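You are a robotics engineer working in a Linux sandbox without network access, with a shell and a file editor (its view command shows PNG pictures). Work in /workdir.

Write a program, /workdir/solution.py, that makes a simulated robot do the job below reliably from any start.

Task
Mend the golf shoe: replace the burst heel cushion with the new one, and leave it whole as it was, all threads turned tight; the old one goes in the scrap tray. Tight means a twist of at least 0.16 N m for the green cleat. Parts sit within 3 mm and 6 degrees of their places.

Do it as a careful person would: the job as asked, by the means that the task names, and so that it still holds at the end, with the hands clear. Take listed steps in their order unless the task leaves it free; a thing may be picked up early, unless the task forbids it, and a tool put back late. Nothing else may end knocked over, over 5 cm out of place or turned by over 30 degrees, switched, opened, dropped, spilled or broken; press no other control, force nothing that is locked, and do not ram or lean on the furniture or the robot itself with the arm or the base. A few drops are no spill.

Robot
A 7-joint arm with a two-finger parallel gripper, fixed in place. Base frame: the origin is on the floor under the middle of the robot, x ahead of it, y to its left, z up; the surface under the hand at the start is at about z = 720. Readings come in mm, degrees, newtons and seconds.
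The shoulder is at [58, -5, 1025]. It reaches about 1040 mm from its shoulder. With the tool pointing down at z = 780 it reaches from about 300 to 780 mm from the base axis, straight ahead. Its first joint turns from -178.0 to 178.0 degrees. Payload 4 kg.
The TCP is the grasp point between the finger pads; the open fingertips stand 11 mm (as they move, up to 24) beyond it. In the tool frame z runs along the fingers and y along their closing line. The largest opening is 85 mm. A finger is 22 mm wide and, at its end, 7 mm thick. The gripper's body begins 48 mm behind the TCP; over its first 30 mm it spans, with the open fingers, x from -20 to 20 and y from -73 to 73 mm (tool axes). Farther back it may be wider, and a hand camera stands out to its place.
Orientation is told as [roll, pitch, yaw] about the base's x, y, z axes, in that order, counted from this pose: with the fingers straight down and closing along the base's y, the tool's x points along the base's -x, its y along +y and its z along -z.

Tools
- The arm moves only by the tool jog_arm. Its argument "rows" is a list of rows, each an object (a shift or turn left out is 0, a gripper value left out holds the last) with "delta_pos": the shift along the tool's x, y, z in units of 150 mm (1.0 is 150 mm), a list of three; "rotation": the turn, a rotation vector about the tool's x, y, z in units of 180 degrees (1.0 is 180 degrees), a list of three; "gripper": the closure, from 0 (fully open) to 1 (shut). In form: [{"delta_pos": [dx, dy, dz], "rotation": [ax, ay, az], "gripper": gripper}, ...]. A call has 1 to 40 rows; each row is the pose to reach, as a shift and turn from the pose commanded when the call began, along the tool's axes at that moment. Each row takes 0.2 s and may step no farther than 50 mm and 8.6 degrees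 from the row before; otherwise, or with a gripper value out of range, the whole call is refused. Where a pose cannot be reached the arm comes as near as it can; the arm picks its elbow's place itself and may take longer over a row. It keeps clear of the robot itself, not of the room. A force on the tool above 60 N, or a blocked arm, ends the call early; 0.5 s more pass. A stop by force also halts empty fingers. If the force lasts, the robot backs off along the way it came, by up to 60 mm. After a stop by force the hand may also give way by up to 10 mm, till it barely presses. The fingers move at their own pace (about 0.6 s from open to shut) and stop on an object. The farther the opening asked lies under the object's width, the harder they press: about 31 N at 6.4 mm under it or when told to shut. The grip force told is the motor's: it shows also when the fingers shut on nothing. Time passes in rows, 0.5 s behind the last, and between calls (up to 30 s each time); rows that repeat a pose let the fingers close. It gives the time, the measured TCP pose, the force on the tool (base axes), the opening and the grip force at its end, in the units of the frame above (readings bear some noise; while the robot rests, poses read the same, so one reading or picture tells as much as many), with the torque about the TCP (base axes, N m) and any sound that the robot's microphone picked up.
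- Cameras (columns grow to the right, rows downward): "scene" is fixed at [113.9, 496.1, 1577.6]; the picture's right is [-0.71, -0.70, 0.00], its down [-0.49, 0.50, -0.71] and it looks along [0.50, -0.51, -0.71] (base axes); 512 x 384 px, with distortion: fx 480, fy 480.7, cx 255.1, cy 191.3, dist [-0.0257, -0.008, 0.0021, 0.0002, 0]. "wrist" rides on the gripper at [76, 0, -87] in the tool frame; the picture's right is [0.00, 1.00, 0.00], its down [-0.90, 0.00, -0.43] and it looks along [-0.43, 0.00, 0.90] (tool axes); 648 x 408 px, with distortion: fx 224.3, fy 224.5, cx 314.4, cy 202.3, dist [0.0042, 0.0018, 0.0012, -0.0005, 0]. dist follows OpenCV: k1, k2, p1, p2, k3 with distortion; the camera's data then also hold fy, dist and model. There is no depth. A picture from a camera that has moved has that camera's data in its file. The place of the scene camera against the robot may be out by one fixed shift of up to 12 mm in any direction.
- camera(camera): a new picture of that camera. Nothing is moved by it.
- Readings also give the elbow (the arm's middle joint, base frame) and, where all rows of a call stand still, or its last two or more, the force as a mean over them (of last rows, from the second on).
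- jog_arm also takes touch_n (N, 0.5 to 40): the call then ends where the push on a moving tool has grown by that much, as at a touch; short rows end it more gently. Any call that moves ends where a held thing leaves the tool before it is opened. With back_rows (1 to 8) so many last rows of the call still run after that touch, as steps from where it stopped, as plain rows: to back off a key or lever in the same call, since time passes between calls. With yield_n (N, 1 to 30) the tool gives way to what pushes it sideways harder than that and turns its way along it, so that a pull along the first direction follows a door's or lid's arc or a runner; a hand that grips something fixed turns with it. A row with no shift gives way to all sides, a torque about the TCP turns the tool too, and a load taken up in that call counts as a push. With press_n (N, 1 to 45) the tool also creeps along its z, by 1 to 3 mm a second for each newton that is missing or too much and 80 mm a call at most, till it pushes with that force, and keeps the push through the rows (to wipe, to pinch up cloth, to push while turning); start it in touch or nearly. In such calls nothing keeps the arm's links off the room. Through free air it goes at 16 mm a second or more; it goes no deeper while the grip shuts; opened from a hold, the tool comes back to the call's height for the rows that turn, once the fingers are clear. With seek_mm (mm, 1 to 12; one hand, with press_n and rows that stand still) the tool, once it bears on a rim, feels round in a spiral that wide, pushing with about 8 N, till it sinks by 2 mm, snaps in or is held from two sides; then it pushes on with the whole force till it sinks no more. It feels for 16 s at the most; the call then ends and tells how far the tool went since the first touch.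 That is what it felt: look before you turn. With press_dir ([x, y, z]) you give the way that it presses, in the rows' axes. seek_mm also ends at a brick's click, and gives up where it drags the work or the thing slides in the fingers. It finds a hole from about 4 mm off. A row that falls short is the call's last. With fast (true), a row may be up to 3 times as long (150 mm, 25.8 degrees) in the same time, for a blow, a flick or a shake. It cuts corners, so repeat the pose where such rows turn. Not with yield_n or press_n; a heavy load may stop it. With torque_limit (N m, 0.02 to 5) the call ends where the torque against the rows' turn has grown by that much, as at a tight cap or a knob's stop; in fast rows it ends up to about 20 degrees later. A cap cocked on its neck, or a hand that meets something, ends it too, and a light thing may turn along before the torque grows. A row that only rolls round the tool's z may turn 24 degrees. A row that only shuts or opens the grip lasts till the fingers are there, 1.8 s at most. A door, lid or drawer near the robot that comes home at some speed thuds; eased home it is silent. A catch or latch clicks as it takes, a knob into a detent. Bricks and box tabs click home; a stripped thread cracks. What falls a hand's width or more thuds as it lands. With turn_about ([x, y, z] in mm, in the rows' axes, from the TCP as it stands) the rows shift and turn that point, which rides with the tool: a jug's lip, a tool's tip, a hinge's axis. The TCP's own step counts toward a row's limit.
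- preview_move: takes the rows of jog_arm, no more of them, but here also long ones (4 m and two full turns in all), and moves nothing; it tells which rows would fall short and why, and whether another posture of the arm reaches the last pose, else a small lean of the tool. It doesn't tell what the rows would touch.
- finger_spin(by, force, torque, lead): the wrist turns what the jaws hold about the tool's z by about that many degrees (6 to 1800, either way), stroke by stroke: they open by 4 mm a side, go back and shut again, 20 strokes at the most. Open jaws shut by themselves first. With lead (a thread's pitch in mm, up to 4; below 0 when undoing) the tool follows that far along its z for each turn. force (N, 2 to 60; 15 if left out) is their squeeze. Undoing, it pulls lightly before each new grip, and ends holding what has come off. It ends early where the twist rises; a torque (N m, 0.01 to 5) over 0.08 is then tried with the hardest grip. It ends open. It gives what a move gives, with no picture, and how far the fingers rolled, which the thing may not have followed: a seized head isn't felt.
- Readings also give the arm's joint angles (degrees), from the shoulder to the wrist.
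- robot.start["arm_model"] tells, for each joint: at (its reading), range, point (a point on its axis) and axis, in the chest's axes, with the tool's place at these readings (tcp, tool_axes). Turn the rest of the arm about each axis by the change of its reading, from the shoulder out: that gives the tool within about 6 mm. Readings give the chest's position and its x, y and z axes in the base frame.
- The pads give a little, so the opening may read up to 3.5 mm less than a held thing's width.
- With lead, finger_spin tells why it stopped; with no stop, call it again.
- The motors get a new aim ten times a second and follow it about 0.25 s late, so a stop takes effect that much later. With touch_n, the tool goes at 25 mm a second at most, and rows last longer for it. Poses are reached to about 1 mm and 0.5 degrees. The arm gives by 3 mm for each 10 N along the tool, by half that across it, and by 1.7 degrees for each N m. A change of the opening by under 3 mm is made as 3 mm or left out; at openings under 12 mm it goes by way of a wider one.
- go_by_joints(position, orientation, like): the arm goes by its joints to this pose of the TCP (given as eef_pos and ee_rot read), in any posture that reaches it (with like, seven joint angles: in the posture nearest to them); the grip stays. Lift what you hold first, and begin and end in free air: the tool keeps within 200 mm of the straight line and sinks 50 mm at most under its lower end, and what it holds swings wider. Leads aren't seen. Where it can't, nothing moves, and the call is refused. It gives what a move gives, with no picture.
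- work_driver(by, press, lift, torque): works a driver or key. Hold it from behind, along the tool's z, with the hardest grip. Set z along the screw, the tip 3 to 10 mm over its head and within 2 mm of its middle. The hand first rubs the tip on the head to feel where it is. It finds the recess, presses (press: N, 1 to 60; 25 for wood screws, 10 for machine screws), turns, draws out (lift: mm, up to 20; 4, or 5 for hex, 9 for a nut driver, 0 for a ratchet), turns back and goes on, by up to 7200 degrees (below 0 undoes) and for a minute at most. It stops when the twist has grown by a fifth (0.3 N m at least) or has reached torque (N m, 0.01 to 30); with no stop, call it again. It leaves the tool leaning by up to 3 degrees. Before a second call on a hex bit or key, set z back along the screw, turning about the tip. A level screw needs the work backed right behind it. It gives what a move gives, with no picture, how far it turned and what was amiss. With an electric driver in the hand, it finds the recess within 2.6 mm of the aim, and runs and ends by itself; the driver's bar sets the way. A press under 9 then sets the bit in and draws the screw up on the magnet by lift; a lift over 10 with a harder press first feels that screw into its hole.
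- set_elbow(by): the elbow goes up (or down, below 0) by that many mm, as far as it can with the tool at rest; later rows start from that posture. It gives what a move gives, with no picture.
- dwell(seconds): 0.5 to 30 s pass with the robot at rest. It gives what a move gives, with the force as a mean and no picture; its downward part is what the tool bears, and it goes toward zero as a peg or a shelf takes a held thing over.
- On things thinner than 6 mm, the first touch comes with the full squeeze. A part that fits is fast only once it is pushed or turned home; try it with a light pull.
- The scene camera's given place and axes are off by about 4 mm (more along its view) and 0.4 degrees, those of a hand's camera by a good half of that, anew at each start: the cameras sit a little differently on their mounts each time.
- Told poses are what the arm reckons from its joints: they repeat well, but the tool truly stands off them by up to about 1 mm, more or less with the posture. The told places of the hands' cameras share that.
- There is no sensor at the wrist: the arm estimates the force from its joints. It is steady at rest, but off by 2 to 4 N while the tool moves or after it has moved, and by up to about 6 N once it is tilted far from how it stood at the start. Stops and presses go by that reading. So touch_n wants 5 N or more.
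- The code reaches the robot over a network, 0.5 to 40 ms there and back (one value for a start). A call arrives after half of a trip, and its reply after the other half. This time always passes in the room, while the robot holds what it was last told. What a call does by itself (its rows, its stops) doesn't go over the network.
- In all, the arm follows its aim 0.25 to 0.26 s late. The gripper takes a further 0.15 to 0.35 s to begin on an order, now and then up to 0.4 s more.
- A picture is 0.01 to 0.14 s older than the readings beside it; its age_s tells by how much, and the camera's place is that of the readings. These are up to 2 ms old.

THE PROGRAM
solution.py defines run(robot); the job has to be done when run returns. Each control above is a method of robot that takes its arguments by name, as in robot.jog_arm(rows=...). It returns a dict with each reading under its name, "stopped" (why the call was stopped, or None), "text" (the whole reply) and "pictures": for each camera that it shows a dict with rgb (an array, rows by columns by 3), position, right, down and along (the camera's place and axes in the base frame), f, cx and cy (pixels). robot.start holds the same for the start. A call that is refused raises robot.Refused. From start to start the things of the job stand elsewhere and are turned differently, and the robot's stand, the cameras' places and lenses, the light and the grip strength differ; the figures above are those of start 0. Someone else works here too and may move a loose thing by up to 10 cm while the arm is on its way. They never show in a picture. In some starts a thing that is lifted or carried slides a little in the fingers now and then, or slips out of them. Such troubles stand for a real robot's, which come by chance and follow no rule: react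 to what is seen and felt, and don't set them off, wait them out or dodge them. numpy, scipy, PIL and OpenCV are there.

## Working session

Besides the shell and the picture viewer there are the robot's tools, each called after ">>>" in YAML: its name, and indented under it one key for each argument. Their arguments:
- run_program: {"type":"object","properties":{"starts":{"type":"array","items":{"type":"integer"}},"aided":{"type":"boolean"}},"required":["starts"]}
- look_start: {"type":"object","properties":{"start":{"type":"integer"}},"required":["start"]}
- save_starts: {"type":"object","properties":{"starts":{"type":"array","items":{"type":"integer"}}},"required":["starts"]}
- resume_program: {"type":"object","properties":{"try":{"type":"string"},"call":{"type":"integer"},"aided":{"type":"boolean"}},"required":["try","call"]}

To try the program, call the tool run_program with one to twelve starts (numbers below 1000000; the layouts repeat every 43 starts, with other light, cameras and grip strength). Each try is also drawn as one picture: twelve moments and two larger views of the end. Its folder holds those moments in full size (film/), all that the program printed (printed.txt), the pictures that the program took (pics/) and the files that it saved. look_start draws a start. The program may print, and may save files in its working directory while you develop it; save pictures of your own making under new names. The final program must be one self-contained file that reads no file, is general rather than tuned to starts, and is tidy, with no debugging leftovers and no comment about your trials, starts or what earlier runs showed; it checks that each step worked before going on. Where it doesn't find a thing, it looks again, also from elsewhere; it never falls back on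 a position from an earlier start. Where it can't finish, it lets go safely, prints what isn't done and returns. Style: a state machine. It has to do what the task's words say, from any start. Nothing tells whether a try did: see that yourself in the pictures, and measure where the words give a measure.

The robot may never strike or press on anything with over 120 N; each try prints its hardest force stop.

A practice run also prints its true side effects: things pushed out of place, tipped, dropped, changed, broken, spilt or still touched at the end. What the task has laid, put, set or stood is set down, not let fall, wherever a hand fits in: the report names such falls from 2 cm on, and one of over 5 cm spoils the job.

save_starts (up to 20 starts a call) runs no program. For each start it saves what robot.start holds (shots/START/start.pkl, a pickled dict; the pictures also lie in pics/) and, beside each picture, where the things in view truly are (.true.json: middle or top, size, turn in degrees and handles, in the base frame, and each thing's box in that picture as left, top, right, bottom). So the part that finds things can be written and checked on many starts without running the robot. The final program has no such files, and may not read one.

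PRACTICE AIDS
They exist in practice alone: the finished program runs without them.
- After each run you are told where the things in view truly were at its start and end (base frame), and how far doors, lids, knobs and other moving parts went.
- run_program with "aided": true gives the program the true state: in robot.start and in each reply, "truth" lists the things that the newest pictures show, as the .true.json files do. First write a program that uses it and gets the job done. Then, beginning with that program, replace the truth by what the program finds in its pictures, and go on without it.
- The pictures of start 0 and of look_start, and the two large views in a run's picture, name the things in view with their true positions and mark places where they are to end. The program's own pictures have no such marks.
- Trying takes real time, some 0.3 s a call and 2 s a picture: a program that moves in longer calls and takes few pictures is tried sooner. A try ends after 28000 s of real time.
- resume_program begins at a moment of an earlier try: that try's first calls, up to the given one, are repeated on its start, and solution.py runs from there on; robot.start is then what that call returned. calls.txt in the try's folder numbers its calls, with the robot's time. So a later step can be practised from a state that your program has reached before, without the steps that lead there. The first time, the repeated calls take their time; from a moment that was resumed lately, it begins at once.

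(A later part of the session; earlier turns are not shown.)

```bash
        """Calibrate the camera on the cleats from several sides, and feel the shoe's height."""
        arm, views, sightings = self.arm, [], []
        for x, y, height, turn in ((60, 0, 125, 180), (20, 0, 150, 100), (120, -40, 115, 70), (75, 0, 115, 0)):
            self.go(self.vantage(apply(self.shoe, [x, y, 0]), height, heading(self.shoe) + 180 + turn))
            views.append(arm.look())
            sightings.append(sight_cleats(views[-1], self.shoe, range(5), 14))
            if sum(map(len, sightings)) < 3 * len(views):
                return self.find_shoe
            _, self.shoe, _ = bundle(views, sightings, self.shoe, np.array([0.01] * 6 + [50] * 4))
        spread = np.array([3, 3, 3, 0.2, 0.2, 0.2, 50, 50, 50, 50])
        _, self.shoe, miss = bundle(views, sightings, self.shoe, spread)
        if miss > 0.5:
            return self.find_shoe

        tread = HEEL.outline.points[0, 2] + fingertip(0)
        self.go(self.over((0, 0, tread + 10)), opening=0)
        if self.feel_down(self.over((0, 0, tread - 10)), pace=2) < 1:
            return self.find_shoe
        self.shoe[2, 3] = arm.tool[2, 3] - tread
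        self.go(raised(arm.aim, 30))
        spread[8] = 0.01
        offset, self.shoe, _ = bundle(views, sightings, self.shoe, spread)
        arm.mount = arm.mount @ offset

        self.landmarks = WAIST.where(WAIST.points[:, 0] > 52)
        for number in (2, 3, 4):
            phase = next(heading(found[number]) for found in sightings[::-1] if number in found) - heading(self.shoe)
            self.landmarks += CLEAT.outline.moved(pose(CLEAT_SEATS[number], phase))
        for thing in [*self.cleats, self.heel, self.old]:
            thing.pose = self.shoe @ thing.home
        return self.begin_task

    # ------------------------------------------------------------ states: tasks

    def begin_task(self):
        action = self.tasks[0].action
        if action == "fit":
            return self.locate if self.thing.pose is None else self.grasp
        self.board_view = self.visit_shoe(85)
        return self.unscrew if action == "unscrew" else self.grasp

    def end_task(self):
        self.tasks.pop(0)
        self.passes.clear()
        return self.begin_task if self.tasks else self.finish

    def cleat_grip(self, underside):
        """The hand's pose round a heel cleat whose underside is at this height."""
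        x, y, _ = self.thing.home[:3, 3]
        return self.over((x, y, underside + CLEAT.tips + fingertip(CLEAT.width)))

    def unscrew(self):
        arm, grip = self.arm, self.cleat_grip(self.thing.home[2, 3])
        self.go(raised(grip, 22), opening=CLEAT.opening)
        if self.feel_down(grip, pace=5) > 2:
            self.rise()
            return self.begin_task
        arm.settle(grip)
        for _ in range(4):
            if "come off" in str(arm.spin(by=-1800, lead=-THREAD_PITCH, torque=0.5)["stopped"]):
                break
        else:
            raise Trouble(f"{self.thing.name} does not come off")
        self.in_hand = DOWN @ pose((0, 0, -CLEAT.tips - fingertip(CLEAT.width)), 180)
        self.go(raised(arm.aim, 25), 6)
        return self.park

    def locate(self):
        self.survey(self.thing)
        return self.grasp

    def recover(self):
        """Find again what has slipped from the fingers."""
        self.thing.pose, self.in_hand = self.arm.tool @ self.in_hand, None
        self.arm.grip(self.thing.kind.opening)
        self.rise()
        if apart(self.thing.pose, self.shoe) < 80:
            fit = self.spot_on_shoe(self.thing, self.visit_shoe(85))
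            if fit:
                self.thing.pose = fit.pose
                return self.grasp
        return self.locate

    def plan_grip(self):
        """The hand's pose that takes the thing where it lies."""
        thing, kind = self.thing, self.thing.kind
        base = pose(apply(thing.pose, [kind.grip_x, 0, 0]), heading(thing.pose))
        floor = base[2, 3] + 1.5
        options = []
        for turn, lean in itertools.product(kind.turns, (0,) if self.on_shoe(base) else range(-40, 41, 10)):
            pivot = max(base[2, 3] + kind.tips + 6,
                        floor + 6 * math.cos(math.radians(lean)) + 11 * math.sin(math.radians(abs(lean))))
            tool = hand_pose([*base[:2, 3], pivot], heading(base) + turn, lean) @ pose((0, 0, 6 - fingertip(kind.width)))
            cost = abs(lean) + 0.05 * abs(wrap(hand_yaw(tool) - heading(self.shoe) - 180))
            cost += 40 * (not self.is_square(self.squared(inverse(tool) @ thing.pose)))
            if not self.on_shoe(base):
                cost += self.awkwardness(tool, kind.opening, [thing])
            options.append((cost, tool))
        cost, tool = min(options, key=lambda option: option[0])
        if cost > 260:
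            raise Trouble(f"there is no room to grip {thing.name}")
        return tool

    @staticmethod
    def is_square(in_hand):
        """Whether a thing is held upright, with its front toward the camera."""
        return in_hand[0, 0] > 0.9 and slant(in_hand) < 7

    def grasp(self):
        arm, thing, kind = self.arm, self.thing, self.thing.kind
        loose = self.on_shoe(thing.pose)
        grip = self.plan_grip()
        (self.go if loose and apart(arm.aim, grip) < 90 else self.travel)(raised(grip, 45), opening=kind.opening)
        for _ in range(3):
            fit = spot(kind, arm.look(), pose(thing.pose[:3, 3]), 25, loose and slant(thing.pose) > 1)
            if fit is None:
                return self.locate
            thing.pose, last = fit.pose, grip
            grip = self.plan_grip()
            step = untwist(inverse(last) @ grip)
            if np.linalg.norm(step[3:]) < 8 and np.linalg.norm(step[:3]) < 6:
                break
            self.travel(raised(grip, 45))
        self.go(raised(grip, kind.height + 4), 20)
        if self.feel_down(grip, pace=5) > 2.5:
            self.go(raised(arm.aim, 30))
            return self.locate
        arm.settle(grip, 0.5)
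        arm.grip(0)
        if not self.holds(kind):
            arm.grip(kind.opening)
            return self.locate
        self.in_hand = self.squared(inverse(arm.tool) @ thing.pose)
        if kind is not HEEL:
            self.in_hand[1, 3] = 0
        self.go(raised(arm.aim, 42), 6 if loose else 15)
        action = self.tasks[0].action
        if action == "scrap":
            return self.scrap
        crosswise = kind.period == 180 and arm.width > kind.width + 1.1
        if crosswise and self.in_hand[0, 0] > 0.5:
            self.in_hand = self.squared(self.in_hand @ pose(yaw=90))
        return self.insert if action == "fit" and self.is_square(self.in_hand) else self.park

    def is_bare(self, frames, kind):
        """For each pose: is the board free round a thing that would lie there?"""
        start, end, radius = kind.span
        x, y = np.meshgrid(np.arange(start - radius - 12, end + radius + 13, 4), np.arange(-radius - 12, radius + 13, 4))
        patch = np.c_[x.ravel(), y.ravel(), np.zeros(x.size)]
        points = np.array([apply(frame, patch) for frame in frames])
        seen = self.board_view.sees(points)
        colours = np.log(self.board_view.sample(self.board_view.pixels(points)).clip(0) + 10)
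        colours -= np.median(colours[seen], axis=0)
        shade = colours.mean(axis=-1)
        plain = (np.abs(colours - shade[..., None]).max(axis=-1) < 0.09) & (np.abs(shade) < 0.55)
        return (plain | ~seen).mean(axis=1) - 0.2 * (~seen).mean(axis=1)

    def plan_parking(self):
        """Where the held thing is best set down, and the hand's pose for it."""
        thing, kind = self.thing, self.thing.kind
        places = [(x, y) for y in (-130, -145) for x in range(-200, 261, 10)]
        bare = self.is_bare([self.board(x, y) for x, y in places], kind)
        start, end, radius = kind.span
        body = np.array([(x, 0, 0) for x in np.linspace(start, end, 5)])
        options = []
        for ((x, y), free), yaw in itertools.product(zip(places, bare), range(0, 360, int(max(kind.period, 180)))):
            place = self.board(x, y, yaw)
            tool = place @ inverse(self.in_hand)
            room = self.clearance(np.c_[apply(place, body), np.full(5, radius)], [thing])
            cost = 0.1 * abs(x - thing.parking) + 0.3 * abs(y + 130) + 600 * (1 - free) + 10 * max(22 - room, 0)
            options.append((cost + 0.01 * yaw + self.awkwardness(tool, kind.opening, [thing]), place, tool))
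        return min(options, key=lambda option: option[0])[1:]

    def release(self):
        """Let the held thing go and draw the hand clear of it."""
        self.thing.pose, self.in_hand = self.arm.tool @ self.in_hand, None
        self.arm.grip(self.thing.kind.opening)
        self.go(raised(self.arm.aim, 45), 20)

    def park(self):
        self.rise()
        self.feel_hold()
        place, tool = self.plan_parking()
        self.travel(raised(tool, 30))
        self.go(raised(tool, 10), 20)
        if self.feel_down(raised(tool, -10)) > 16:
            self.board_view = self.visit_shoe()
            return self.park
        self.release()
        self.thing.pose = place
        return self.grasp if self.tasks[0].action == "fit" else self.end_task

    def scrap(self):
        arm = self.arm
        self.tray.pose = self.board(-230, 20) if self.tray.pose is None else self.tray.pose
        self.survey(self.tray)
        options = []
        for turn, lean in itertools.product(range(0, 360, 15), range(0, 46, 5)):
            middle = apply(self.tray.pose, [0, 0, TRAY_FLOOR + 8 + 18 * math.sin(math.radians(lean))])
            tool = hand_pose(middle, heading(self.tray.pose) + turn, -lean) @ pose(-apply(self.in_hand, [0, 0, 8]))
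            cost = lean + 0.03 * abs(wrap(hand_yaw(tool) - hand_yaw(arm.aim)))
            options.append((cost + self.awkwardness(tool, self.old.kind.opening, [self.old, self.tray]), tool))
        tool = min(options, key=lambda option: option[0])[1]
        self.travel(raised(tool, 40))
        self.feel_down(raised(tool, 6), pace=5)
        fit = refine(TRAY.outline, [arm.look()], self.tray.pose, [3, 3, 0, 0, 0, 3], reaches=(10, 6, 4, 3, 2))
        if fit.support < 0.4 or apart(fit.pose, self.tray.pose) > 10 or self.feel_down(raised(tool, -8)) > 14:
            return self.scrap
        self.release()
        return self.check_scrap

    def check_scrap(self):
        self.survey(self.tray)
        view = self.arm.look()
        pixels, _ = view.blobs(is_brown, least=40)
        if len(pixels):
            spots = apply(inverse(self.tray.pose), view.on_level(pixels, self.tray.pose[2, 3] + 18))
            if np.all(np.abs(spots[:, :2]) < [42, 32], axis=1).any():
                self.old.pose = None
                return self.end_task
        return self.locate

    def insert(self):
        """Put the held thing in its place on the shoe."""
        arm, thing, kind = self.arm, self.thing, self.thing.kind
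        self.visit_shoe()
        if not self.feel_hold() or not self.is_square(self.in_hand):
            return self.park
        entry = (STUD_TIP if kind is not NEW_CUSHION else 0) - thing.home[2, 3]
        depth = {id(CLEAT): 2.5, id(HEEL): entry - 1.5, id(NEW_CUSHION): entry - 1.5}[id(kind)]
        self.go(raised(self.shoe @ thing.home @ inverse(self.in_hand), entry + (38 if kind is NEW_CUSHION else 14)))
        if not self.feel_hold() or not self.is_square(self.in_hand):
            return self.park
        seated = self.shoe @ thing.home @ inverse(self.in_hand)
        self.go(raised(seated, entry + 6), 10)
        self.go(raised(seated, entry + 2), 10)
        arm.settle(raised(seated, entry + 2))
        short = self.feel_down(raised(seated, -2), pace=2.5, force=8) - 2
        if entry - short < depth:
            arm.follow([arm.aim] * 2, press_n=10, seek_mm=3)
            self.check_hold()
            short = self.feel_down(raised(seated, -2), pace=2.5, force=8) - 2
        if entry - short < depth:
            self.go(raised(arm.aim, entry - short + 10), 5)
            return self.insert
        self.release()
        return self.screw_on if kind is CLEAT else self.check_seat

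    def check_seat(self):
        thing = self.thing
        home = self.shoe @ thing.home
        fit = refine(thing.kind.outline, [self.arm.look()], home, [3, 3, 3, 3, 3, 3], reaches=(6, 4, 3, 2, 1.5))
        miss = untwist(inverse(home) @ fit.pose)
        if fit.support > 0.55 and np.linalg.norm(miss[:3]) < 2.5 and np.linalg.norm(miss[3:]) < 4:
            thing.pose = home
            return self.end_task
        return self.locate

    def screw_on(self):
        arm, grip = self.arm, self.cleat_grip(STUD_TIP - 4.4)
        self.go(raised(grip, 20))
        self.feel_down(grip, pace=5)
        arm.settle(grip)
        for _ in range(4):
            if arm.spin(by=1800, lead=THREAD_PITCH, torque=TIGHT)["stopped"]:
                break
        self.thing.pose = self.shoe @ self.thing.home
        self.rise()
        return self.end_task

    def finish(self):
        self.visit_shoe(85)
        print("The shoe is mended.")

    def give_up(self, trouble):
        print(f"Stopped: {trouble}.")
        for action, thing in self.tasks:
            print(f"Not done: {action} {thing.name}.")


def run(robot):
    Job(robot).run()
E
sed -i 's/^from collections import namedtuple/from collections import Counter, namedtuple/' src/a_base.py
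cat > dev/hooks.py <<'E'


# ======== development hooks ========
import pickle as _pk, base64 as _b64, time as _tm, zlib as _zl
np.set_printoptions(precision=2,suppress=True,linewidth=220)
_T0=_tm.time()
class _Spy:
    def __init__(s,r): s.r=r; s.start=r.start; s.Refused=r.Refused; s.n=_CALL; s.truth=r.start.get('truth'); s.log=open('log.txt','w'); s.clock=0
    def say(s,*a):
        print(*a,file=s.log); s.log.flush()
    def __getattr__(s,name):
        def call(**kw):
            s.n+=1
            try: rep=getattr(s.r,name)(**kw)
            except s.r.Refused as e:
                s.say(s.n,name,'REFUSED',e,str(kw)[:300]); raise
            if rep.get('truth'): s.truth=rep['truth']
            if 'eef_pos' in rep:
                s.clock=rep['clock']
                o={k:v for k,v in kw.items() if k not in('rows','like','position','orientation')}
                extra=[l for l in rep['text'].split('\n') if not l.startswith(('clock','eef_pos','ee_rot','wrist_force','ft_torque','width','gripper_force','joint','elbow','chest','mean force','stopped')) and l.strip()]
                st=str(rep['stopped'] or '').replace('the force on the tool changed by as much as was asked; the commanded pose now lies on the row\'s line, as far along as the tool got','TOUCH')
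                s.say(s.n,f"{rep['clock']:.0f}s",name[:3],len(kw.get('rows',[])),o or '',np.array(rep['eef_pos']),np.array(rep['ee_rot']),'F',np.array(rep['wrist_force']),'w',rep['width'],rep['gripper_force'],'q37',round(rep['joint angles'][2]),round(rep['joint angles'][6]),st,*extra)
            return rep
        return call
_META={}
def _look(self,_f=Arm.look):
    v=_f(self); _META[self.robot.n]=dict(tool=v.tool,camera=v.camera,width=v.width,truth=self.robot.truth,shoe=getattr(_JOB,'shoe',None),in_hand=_JOB.in_hand); _pk.dump(_META,open('meta.pkl','wb')); self.robot.say(self.robot.n,'picture'); return v
Arm.look=_look
def _rel(job,fr): return untwist(inverse(job.shoe)@fr)
def _wrapfn(name,fmt):
    f=globals()[name]
    def g(*a,**k):
        r=f(*a,**k); t=fmt(r,*a,**k)
        if t: _JOB.robot.say('     ',name,t)
        return r
    globals()[name]=g
_wrapfn('spot',lambda r,kind,view,around,radius,loose=False: None if radius==14 else f"r{radius} "+('None' if r is None else f"{_rel(_JOB,r.pose)} sup {r.support:.2f} seen {r.seen:.2f}"))
_wrapfn('bundle',lambda r,v,s,*a: f"{[len(x) for x in s]} {untwist(r[0])} shoe {r[1][:3,3]} {heading(r[1]):.2f} miss {r[2]:.2f}")
def _wrapm(name,fmt):
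    f=getattr(Job,name)
    def g(self,*a,**k):
        r=f(self,*a,**k); self.robot.say('     ',name,fmt(self,r)); return r
    setattr(Job,name,g)
_wrapm('watch_shoe',lambda j,r:f"{r} {j.shoe[:3,3]} {heading(j.shoe):.2f}")
_wrapm('feel_hold',lambda j,r:f"{r} {untwist(DOWN@j.in_hand@pose(yaw=180))}")
_STATES=[n for n in 'find_shoe measure_shoe begin_task end_task unscrew locate recover grasp park scrap check_scrap insert check_seat screw_on tighten finish inspect split nudge'.split() if hasattr(Job,n)]
_SEQ=[]
def _dump(job,name):
    things={k:(v.pose if isinstance(v,Thing) else None) for k,v in vars(job).items() if isinstance(v,Thing)}
    return dict(state=name,call=job.robot.n,mount=job.arm.mount,aim=job.arm.aim,shoe=job.shoe,landmarks=job.landmarks and job.landmarks.fields(),in_hand=job.in_hand,ntasks=len(job.tasks),things=things,cleats=[c.pose for c in job.cleats])
_CK={}
def _state(name):
    f=getattr(Job,name)
    def g(self):
        what=self.thing.name if self.tasks else ''
        self.robot.say(f"== {name} {what} (call {self.robot.n}, real {_tm.time()-_T0:.0f})")
        if name not in('end_task','begin_task'): _SEQ.append(name[:3] if name in('grasp','park','insert','unscrew') else name)
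        if name=='end_task': _SEQ.append('|')
        _CK[self.robot.n,name]=_dump(self,name); _pk.dump(_CK,open('ck.pkl','wb'))
        if name in('check_seat','finish','recover','check_scrap','locate') and self.robot.truth:
            for t in self.robot.truth:
                if 'centre' in t and self.shoe is not None and t['name'] not in('leaflet','golf shoe board'): self.robot.say('        T',t['name'],apply(inverse(self.shoe),t['centre']).round(1),t['yaw'],t['tilt'])
        if _STOP and eval(_STOP,dict(name=name,n=len(self.tasks))): return None
        return f(self)
    g.__name__=name; setattr(Job,name,g)
for _n in _STATES: _state(_n)
def run(robot):
    global _JOB
    spy=_Spy(robot)
    if _RESUME:
        d=_pk.loads(_zl.decompress(_b64.b64decode(_RESUME))); st=dict(robot.dwell(seconds=0.5)); spy.n+=1
        st['pictures']=robot.camera(camera='wrist')['pictures']; spy.n+=1; st['arm_model']=d['arm_model']; spy.start=st
        _JOB=job=Job(spy); job.arm.mount=d['mount']; job.arm.aim=d['aim']; job.shoe=d['shoe']; job.landmarks=Outline(*d['landmarks']); job.in_hand=d['in_hand']
        job.tasks=job.tasks[len(job.tasks)-d['ntasks']:]
        for k,v in d['things'].items(): getattr(job,k).pose=v
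        for c,p in zip(job.cleats,d['cleats']): c.pose=p
        job.board_view=job.arm.look(); job.find_shoe=getattr(job,d['state'])
    else: _JOB=job=Job(spy)
    if _EXTRA: exec(_EXTRA,globals())
    try: job.run()
    except Exception:
        import traceback; spy.say(traceback.format_exc()); print(traceback.format_exc()[-600:])
    print(' '.join(_SEQ),f'real {_tm.time()-_T0:.0f}')
E
cat > dev/build.py <<'E'
"""build.py [final] | [stop=EXPR] [resume=RUN:CALL[:STATE]] [extra=FILE]"""
import sys,glob,pickle,base64,zlib
src=''.join(open(f).read() for f in sorted(glob.glob('/workdir/src/[a-z]_*.py')))
a=dict(x.split('=',1) if '=' in x else (x,'') for x in sys.argv[1:])
if 'final' not in a:
    res=''; call=0
    if 'resume' in a:
        run,call,*st=a['resume'].split(':'); call=int(call); ck=pickle.load(open(f'/workdir/runs/{run}/ck.pkl','rb'))
        d=[v for k,v in ck.items() if k[0]==call][-1] if not st or (call,st[0]) not in ck else ck[call,st[0]]
        if st: d['state']=st[0]
        d['arm_model']=pickle.load(open('/workdir/shots/0/start.pkl','rb'))['arm_model']; res=base64.b64encode(zlib.compress(pickle.dumps(d))).decode(); print('resume at',d['state'],d['ntasks'])
    src+=f"\n_CALL={call}\n_RESUME={res!r}\n_STOP={a.get('stop','')!r}\n_EXTRA={(open(a['extra']).read() if 'extra' in a else '')!r}\n"+open('/workdir/dev/hooks.py').read()
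open('/workdir/solution.py','w').write(src); compile(src,'s','exec'); print(len(src.split('\n')),'lines')
E
cat > dev/t11.py <<'E'
exec(open('dev/V.py').read())
import json,time
for s in range(40):
    d=pickle.load(open(f'shots/{s}/start.pkl','rb')); t=[x for x in json.load(open(f'shots/{s}/pics/000_scene.true.json'))['things'] if 'wedge' in x['name']][0]
    o=[]
    for n,p in d['pictures'].items():
        r=find_cleat_pattern(View(p,camera_pose(p)),861); o.append((n,None if r is None else ((r[:3,3]-t['centre']+[0,0,7]).round().tolist(),round(wrap(heading(r)-t['yaw'])))))
    print(s,o)
for st,y in ((0,115),(1,15),(3,-85),(5,15),(7,215),(13,115)):
    v=lv(f'runs/010_start{st}/o1.pkl'); r=find_cleat_pattern(v,861); print(r[:3,3]-[633,y,861],heading(r))
E
python3 dev/t11.py; python3 dev/build.py
```

```text
0 [('scene', ([12.0, -12.0, -32.0], -3)), ('wrist', None)]
1 [('scene', ([7.0, -5.0, -40.0], -2)), ('wrist', None)]
2 [('scene', ([3.0, -24.0, -27.0], -2)), ('wrist', ([-17.0, -22.0, 16.0], -2))]
3 [('scene', ([-10.0, -31.0, 19.0], -2)), ('wrist', None)]
4 [('scene', ([-16.0, -25.0, 35.0], -1)), ('wrist', None)]
5 [('scene', ([23.0, -16.0, -46.0], -2)), ('wrist', None)]
6 [('scene', ([-13.0, -11.0, 26.0], -2)), ('wrist', None)]
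7 [('scene', ([-8.0, -25.0, 31.0], -1)), ('wrist', None)]
8 [('scene', None), ('wrist', None)]
9 [('scene', None), ('wrist', None)]
10 [('scene', ([-7.0, -14.0, 9.0], -1)), ('wrist', None)]
11 [('scene', ([-20.0, -25.0, 22.0], -1)), ('wrist', None)]
12 [('scene', ([-27.0, -24.0, 26.0], -1)), ('wrist', None)]
13 [('scene', ([-17.0, -24.0, 24.0], -1)), ('wrist', None)]
14 [('scene', ([-22.0, -7.0, 16.0], -2)), ('wrist', None)]
15 [('scene', None), ('wrist', None)]
16 [('scene', ([7.0, 2.0, 5.0], -1)), ('wrist', None)]
17 [('scene', ([32.0, -28.0, -23.0], -3)), ('wrist', None)]
18 [('scene', ([-16.0, -19.0, 15.0], -1)), ('wrist', None)]
19 [('scene', None), ('wrist', None)]
20 [('scene', ([-27.0, -37.0, 34.0], -3)), ('wrist', None)]
21 [('scene', None), ('wrist', None)]
22 [('scene', ([-16.0, -33.0, 20.0], -2)), ('wrist', None)]
23 [('scene', ([-26.0, -30.0, 28.0], -1)), ('wrist', None)]
24 [('scene', ([-23.0, -38.0, 44.0], -2)), ('wrist', None)]
25 [('scene', ([-10.0, -20.0, 10.0], -1)), ('wrist', None)]
26 [('scene', ([-20.0, -4.0, 20.0], -1)), ('wrist', None)]
27 [('scene', ([-27.0, -22.0, 17.0], -1)), ('wrist', ([14.0, -30.0, -26.0], -3))]
28 [('scene', ([-11.0, -31.0, 31.0], -2)), ('wrist', None)]
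29 [('scene', None), ('wrist', None)]
30 [('scene', None), ('wrist', ([15.0, -14.0, -14.0], -3))]
31 [('scene', None), ('wrist', None)]
32 [('scene', ([-21.0, -22.0, 25.0], -2)), ('wrist', ([16.0, -2.0, -19.0], -5))]
33 [('scene', ([-22.0, -36.0, 42.0], -1)), ('wrist', None)]
34 [('scene', None), ('wrist', None)]
35 [('scene', ([26.0, -17.0, -41.0], -2)), ('wrist', None)]
36 [('scene', ([-13.0, -15.0, 15.0], -2)), ('wrist', None)]
37 [('scene', ([37.0, -32.0, -37.0], -3)), ('wrist', None)]
38 [('scene', None), ('wrist', None)]
39 [('scene', None), ('wrist', None)]
[ 0.83 -0.43  1.54] -91.09349960020768
[0.2  2.95 1.36] -91.14195702544794
[-0.06  0.16  0.3 ] -91.20975627407438
[-2.38  1.47 -1.08] -91.04204322710184
[ 0.54 -0.75  3.51] -91.15134993561738
[ 1.6  -0.79  2.56] -91.30103746829664
1221 lines
```

```bash
cd /workdir && ls && wc -l src/* dev/hooks.py && cat src/a_base.py src/b_vision.py
```

```text
dev
mont.py
pics
runs
shots
solution.py
src
start0
tab.py
   90 src/a_base.py
  236 src/b_vision.py
  172 src/c_shapes.py
  121 src/d_arm.py
  512 src/e_job.py
   84 dev/hooks.py
 1215 total
"""Replace the burst heel cushion of a golf shoe.

The job is a state machine (class Job).  Things are located with the wrist camera, by
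fitting their outlines to the edges in its pictures.  Units are mm, degrees and newtons.
A pose is a 4 x 4 matrix.  The shoe's frame lies on the heel seat midway between the two
studs, with x toward the toe; a part's frame lies in the middle of its underside.
"""
import itertools
import math
from collections import Counter, namedtuple
from dataclasses import dataclass
from typing import Callable

import cv2
import numpy as np
from scipy.interpolate import PchipInterpolator
from scipy.optimize import least_squares
from scipy.spatial.transform import Rotation


class Trouble(Exception):
    """A step cannot be finished."""


# ---------------------------------------------------------------- poses

def pose(position=(0, 0, 0), yaw=0.0):
    """An upright frame at this position, turned by yaw."""
    return twist([*position, 0, 0, yaw])


def twist(step):
    """The pose given by a shift and a rotation vector."""
    frame = np.eye(4)
    frame[:3, :3] = Rotation.from_rotvec(step[3:], degrees=True).as_matrix()
    frame[:3, 3] = step[:3]
    return frame


def untwist(frame):
    return np.r_[frame[:3, 3], Rotation.from_matrix(frame[:3, :3]).as_rotvec(degrees=True)]


def inverse(frame):
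    return np.linalg.inv(frame)


def apply(frame, points):
    return np.asarray(points, float) @ frame[:3, :3].T + frame[:3, 3]


def raised(frame, height):
    return pose((0, 0, height)) @ frame


def wrap(angle, period=360.0):
    return (angle + period / 2) % period - period / 2


def heading(frame):
    """The direction of a frame's x axis, seen from above."""
    return math.degrees(math.atan2(frame[1, 0], frame[0, 0]))


def slant(frame):
    """The angle between a frame's z axis and the vertical."""
    return math.degrees(math.acos(min(1.0, abs(frame[2, 2]))))


def apart(first, second):
    """The distance between two frames, seen from above."""
    return float(np.linalg.norm(first[:2, 3] - second[:2, 3]))


DOWN = np.diag([-1.0, 1.0, -1.0, 1.0])


def hand_pose(position, yaw, lean=0.0):
    """The tool pointing down; a positive lean moves the wrist toward the camera's side."""
    return pose(position, yaw) @ DOWN @ twist([0, 0, 0, 0, -lean, 0])


def hand_yaw(tool):
    return math.degrees(math.atan2(-tool[0, 1], tool[1, 1]))


def fingertip(width):
    """How far the fingertips stand beyond the TCP at this opening."""
    return math.sqrt(57.15 ** 2 - max(width / 2 - 5, 0) ** 2) - 32.3


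# ---------------------------------------------------------------- outlines

class Outline:
    """Edge points of a thing with their outward normals.

    `tones` are colour weights under which the inside is the brighter side.  Where a wall
    of height `drops` faces the camera, its foot is the edge that is seen.
    """

    def __init__(self, points, normals, tones, drops):
        self.points, self.normals, self.tones, self.drops = points, normals, tones, drops

    @classmethod
    def of(cls, corners, z, tone, drop=0.0, step=2.0, closed=True):
        """The edges along a counter-clockwise polygon at height z."""
        corners = np.asarray(corners, float)
        ends = np.roll(corners, -1, axis=0) if closed else corners[1:]
        points, normals = [], []
        for start, end in zip(corners, ends):
            side = end - start
            length = np.linalg.norm(side)
            count = max(1, round(length / step))
            points += [(*(start + side * (i + 0.5) / count), z) for i in range(count)]
            normals += [(side[1] / length, -side[0] / length, 0.0)] * count
        count = len(points)
        return cls(np.array(points), np.array(normals), np.tile(tone, (count, 1)), np.full(count, drop))

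    def __add__(self, other):
        return Outline(*(np.concatenate(pair) for pair in zip(self.fields(), other.fields())))

    def fields(self):
        return self.points, self.normals, self.tones, self.drops

    def moved(self, frame):
        return Outline(apply(frame, self.points), self.normals @ frame[:3, :3].T, self.tones, self.drops)

    def where(self, keep):
        return Outline(*(field[keep] for field in self.fields()))


def arc(centre, radius, start=0.0, end=360.0, count=17):
    angles = np.radians(np.linspace(start, end, count))
    return np.c_[np.cos(angles), np.sin(angles)] * radius + centre


def hole(centre, radius):
    return arc(centre, radius)[:0:-1]


def rounded_box(length, width, radius):
    x, y = length / 2 - radius, width / 2 - radius
    centres = [(x, y), (-x, y), (-x, -y), (x, -y)]
    return np.vstack([arc(centre, radius, 90 * i, 90 * i + 90, 6) for i, centre in enumerate(centres)])


def curve(knots, step=2.0):
    """A smooth line through the knots."""
    knots = np.asarray(knots, float)
    run = np.r_[0, np.cumsum(np.linalg.norm(np.diff(knots, axis=0), axis=1))]
    return PchipInterpolator(run, knots)(np.linspace(0, run[-1], round(run[-1] / step) + 1))


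# ---------------------------------------------------------------- pictures

class View:
    """A picture and the pose of its camera; for the wrist camera also the hand's state."""

    def __init__(self, picture, camera, tool=None, width=None):
        self.rgb = cv2.GaussianBlur(picture["rgb"].astype(np.float32), (0, 0), 0.6)
        self.rgb *= 120.0 / max(float(self.rgb[:len(self.rgb) * 2 // 3].mean()), 1.0)
        self.lens = np.array([[picture["f"], 0, picture["cx"]],
                              [0, picture.get("fy", picture["f"]), picture["cy"]], [0, 0, 1.0]])
        self.dist = np.array(picture.get("dist", [0] * 5), float)
        self.camera, self.tool, self.width = camera, tool, width

    def project(self, local):
        """Pixels of points given in the camera's frame."""
        x, y = np.moveaxis(np.clip(local[..., :2] / np.maximum(local[..., 2:], 1.0), -2, 2), -1, 0)
        k1, k2, p1, p2, k3 = self.dist
        r = x * x + y * y
        gain = 1 + r * (k1 + r * (k2 + r * k3))
        bent = np.stack([x * gain + 2 * p1 * x * y + p2 * (r + 2 * x * x),
                         y * gain + p1 * (r + 2 * y * y) + 2 * p2 * x * y], axis=-1)
        return bent * np.diag(self.lens)[:2] + self.lens[:2, 2]

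    def pixels(self, points):
        return self.project(apply(inverse(self.camera), points))

    def on_level(self, pixels, z):
        """Where the rays through these pixels meet the level z."""
        flat = cv2.undistortPoints(np.reshape(pixels, (-1, 1, 2)).astype(float), self.lens, self.dist)[:, 0]
        rays = np.c_[flat, np.ones(len(flat))] @ self.camera[:3, :3].T
        eye = self.camera[:3, 3]
        return eye + rays * ((z - eye[2]) / np.minimum(rays[:, 2:], -0.05))

    def sample(self, pixels):
        pixels = pixels.astype(np.float32)
        return cv2.remap(self.rgb, pixels[..., 0], pixels[..., 1], cv2.INTER_CUBIC, borderMode=cv2.BORDER_REPLICATE)

    def sees(self, points):
        """Which points are in the picture and not behind the hand."""
        pixels = self.pixels(points)
        seen = np.all((pixels > 4) & (pixels < np.array(self.rgb.shape[1::-1]) - 5), axis=-1)
        if self.tool is None:
            return seen
        eye = apply(inverse(self.tool), self.camera[:3, 3])
        rays = apply(inverse(self.tool), points) - eye
        rays[np.abs(rays) < 1e-6] = 1e-6
        half, tip = self.width / 2, fingertip(self.width)
        front = eye + rays * ((20 - eye[0]) / np.minimum(rays[..., :1], -1e-6))
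        y, z = np.abs(front[..., 1]), front[..., 2]
        seen &= z > -50.5
        seen &= (y < 0.7 * half - 1) | (z > tip - 56)
        seen &= (y < 0.8 * half + 4) | (z > tip - 42 - 0.62 * np.maximum(y - 0.8 * half - 18, 0))
        for inner, outer, end in ((half - 1, half + 9, tip + 1), (half + 6, half + 18, tip - 5)):
            for side in (-1, 1):
                box = np.array([[-12, side * inner, tip - 45], [12, side * outer, end]])
                low, high = (box[0] - eye) / rays, (box[1] - eye) / rays
                enter, leave = np.minimum(low, high).max(axis=-1), np.maximum(low, high).min(axis=-1)
                seen &= (enter > leave) | (enter > 1)
        return seen

    def plan(self, frame, half, cell):
        """The picture laid flat on the frame's plane, and which of its cells are seen."""
        ticks = np.arange(-half, half + 1) * cell
        x, y = np.meshgrid(ticks, ticks)
        points = apply(frame, np.dstack([x, y, np.zeros_like(x)]))
        return self.sample(self.pixels(points)), self.sees(points)

    def blobs(self, test, least=6):
        """The middles (pixels) and areas of the patches whose colour passes the test."""
        mask = test(*np.moveaxis(self.rgb + 8, -1, 0)).astype(np.uint8)
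        _, _, stats, middles = cv2.connectedComponentsWithStats(mask)
        areas = stats[1:, cv2.CC_STAT_AREA]
        return middles[1:][areas >= least], areas[areas >= least]


Fit = namedtuple("Fit", "pose support seen")


def find_edges(view, outline, frame, reach):
    """Look across the outline, lying at this pose, for the picture's edges.

    Gives the points that are in view, their normals in the picture, the edge's pixels and
    the edge's contrast.
    """
    eye = apply(inverse(frame), view.camera[:3, 3])
    points = outline.points.copy()
    points[:, 2] -= outline.drops * (np.sum((eye - points) * outline.normals, axis=1) > 0)
    keep = view.sees(apply(frame, points))
    points, normals, tones = points[keep], outline.normals[keep], outline.tones[keep]
    if not len(points):
        return points, np.zeros((0, 2)), np.zeros((0, 2)), np.zeros(0)
    pixels = view.pixels(apply(frame, points))
    along = view.pixels(apply(frame, points + 0.1 * np.cross(normals, [0, 0, 1]))) - pixels
    across = along[:, ::-1] * [1, -1] / (np.linalg.norm(along, axis=1, keepdims=True) + 1e-9)
    outward = view.pixels(apply(frame, points + 0.1 * normals)) - pixels
    across *= np.sign(np.sum(across * outward, axis=1, keepdims=True))
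    steps = np.arange(-reach - 1.5, reach + 1.6, 0.5)
    colours = view.sample(pixels[:, None] + steps[:, None] * across[:, None])
    profile = np.einsum("nsc,nc->ns", colours, tones)
    fall = profile[:, :-4] - profile[:, 4:]
    middle = fall[:, 1:-1]
    peaks = (middle >= fall[:, :-2]) & (middle >= fall[:, 2:]) & (middle > 0)
    merit = peaks * np.sqrt(np.maximum(middle, 0)) * np.exp(-0.5 * (steps[3:-3] / reach) ** 2)
    rows, best = np.arange(len(points)), merit.argmax(axis=1) + 1
    before, peak, after = fall[rows, best - 1], fall[rows, best], fall[rows, best + 1]
    offset = steps[best + 2] + 0.25 * np.clip((after - before) / np.maximum(2 * peak - before - after, 1e-6), -1, 1)
    return points, across, pixels + offset[:, None] * across, peak * (merit.max(axis=1) > 0)


def adjust(outline, views, place, spread, reaches=(4, 3, 2, 2, 1.5)):
    """Fit the parameters of `place`, which gives the outline's pose in each view.

    `spread` says how far each parameter may stand from zero.  Gives the parameters, the
    share of the outline in view that lies on edges, and the share that is in view.
    """
    spread = np.asarray(spread, float)
    values = np.zeros(len(spread))
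    for reach in reaches:
        edges = [find_edges(view, outline, frame, reach) for view, frame in zip(views, place(values))]
        contrast = np.concatenate([edge[3] for edge in edges])
        if len(contrast) < 12:
            return values, 0.0, 0.0

        def misses(trial):
            return np.concatenate([np.sum((view.pixels(apply(frame, points)) - pixels) * across, axis=1)
                                   for view, frame, (points, across, pixels, _) in zip(views, place(trial), edges)])

        miss = misses(values)
        slopes = np.array([(misses(values + 0.01 * unit) - miss) / 0.01 for unit in np.eye(len(values))]).T
        change = np.zeros(len(values))
        for scale in (reach / 2, reach / 3, reach / 4):
            weights = np.clip(contrast / 14, 0, 1) ** 2 / (1 + ((miss + slopes @ change) / scale) ** 2)
            weighted = slopes.T * weights
            change = -np.linalg.solve(weighted @ slopes + np.diag(spread ** -2), weighted @ miss + values / spread ** 2)
        values = values + change
    on_edge = (np.abs(miss + slopes @ change) < 0.8) & (contrast > 5)
    return values, float(on_edge.mean()), len(contrast) / len(outline.points) / len(views)


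def refine(outline, views, frame, spread, **options):
    """Fit a thing's pose, starting from `frame`; `spread` is per axis of shift and turn."""
    values, support, seen = adjust(outline, views, lambda step: [frame @ twist(step)] * len(views),
                                   np.maximum(spread, 1e-3), **options)
    return Fit(frame @ twist(values), support, seen)


def search(outline, view, frame, radius, yaws, cell, count=3):
    """The poses around `frame`, in its plane, at which the outline matches the picture best."""
    top = np.median(outline.points[:, 2])
    outline = outline.where(np.abs(outline.points[:, 2] - top) < 1.5)
    size = int(np.linalg.norm(outline.points[:, :2], axis=1).max() / cell) + 2
    span = int(radius / cell) + 1
    colours, seen = view.plan(frame @ pose((0, 0, top)), span + size, cell)
    tone = cv2.GaussianBlur(colours @ outline.tones[0].astype(np.float32), (0, 0), 0.9)
    slope = -np.dstack([cv2.Sobel(tone, cv2.CV_32F, 1, 0), cv2.Sobel(tone, cv2.CV_32F, 0, 1)]) / 8
    slope *= (seen / (np.linalg.norm(slope, axis=2) + 4))[..., None].astype(np.float32)
    scores = []
    for yaw in yaws:
        turned = outline.moved(pose(yaw=yaw))
        columns, rows = (np.rint(turned.points[:, :2] / cell).astype(int) + size).T
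        stencil = np.zeros((2 * size + 1, 2 * size + 1, 2), np.float32)
        np.add.at(stencil, (rows, columns), turned.normals[:, :2])
        scores.append(cv2.matchTemplate(slope, stencil, cv2.TM_CCORR))
    score, turn = np.max(scores, axis=0), np.argmax(scores, axis=0)
    found = []
    for _ in range(count):
        row, column = np.unravel_index(score.argmax(), score.shape)
        if score[row, column] <= 0:
            break
        found.append(frame @ pose(((column - span) * cell, (row - span) * cell, 0), yaws[turn[row, column]]))
        cv2.circle(score, (int(column), int(row)), max(2, size // 3), 0, -1)
    return found
```

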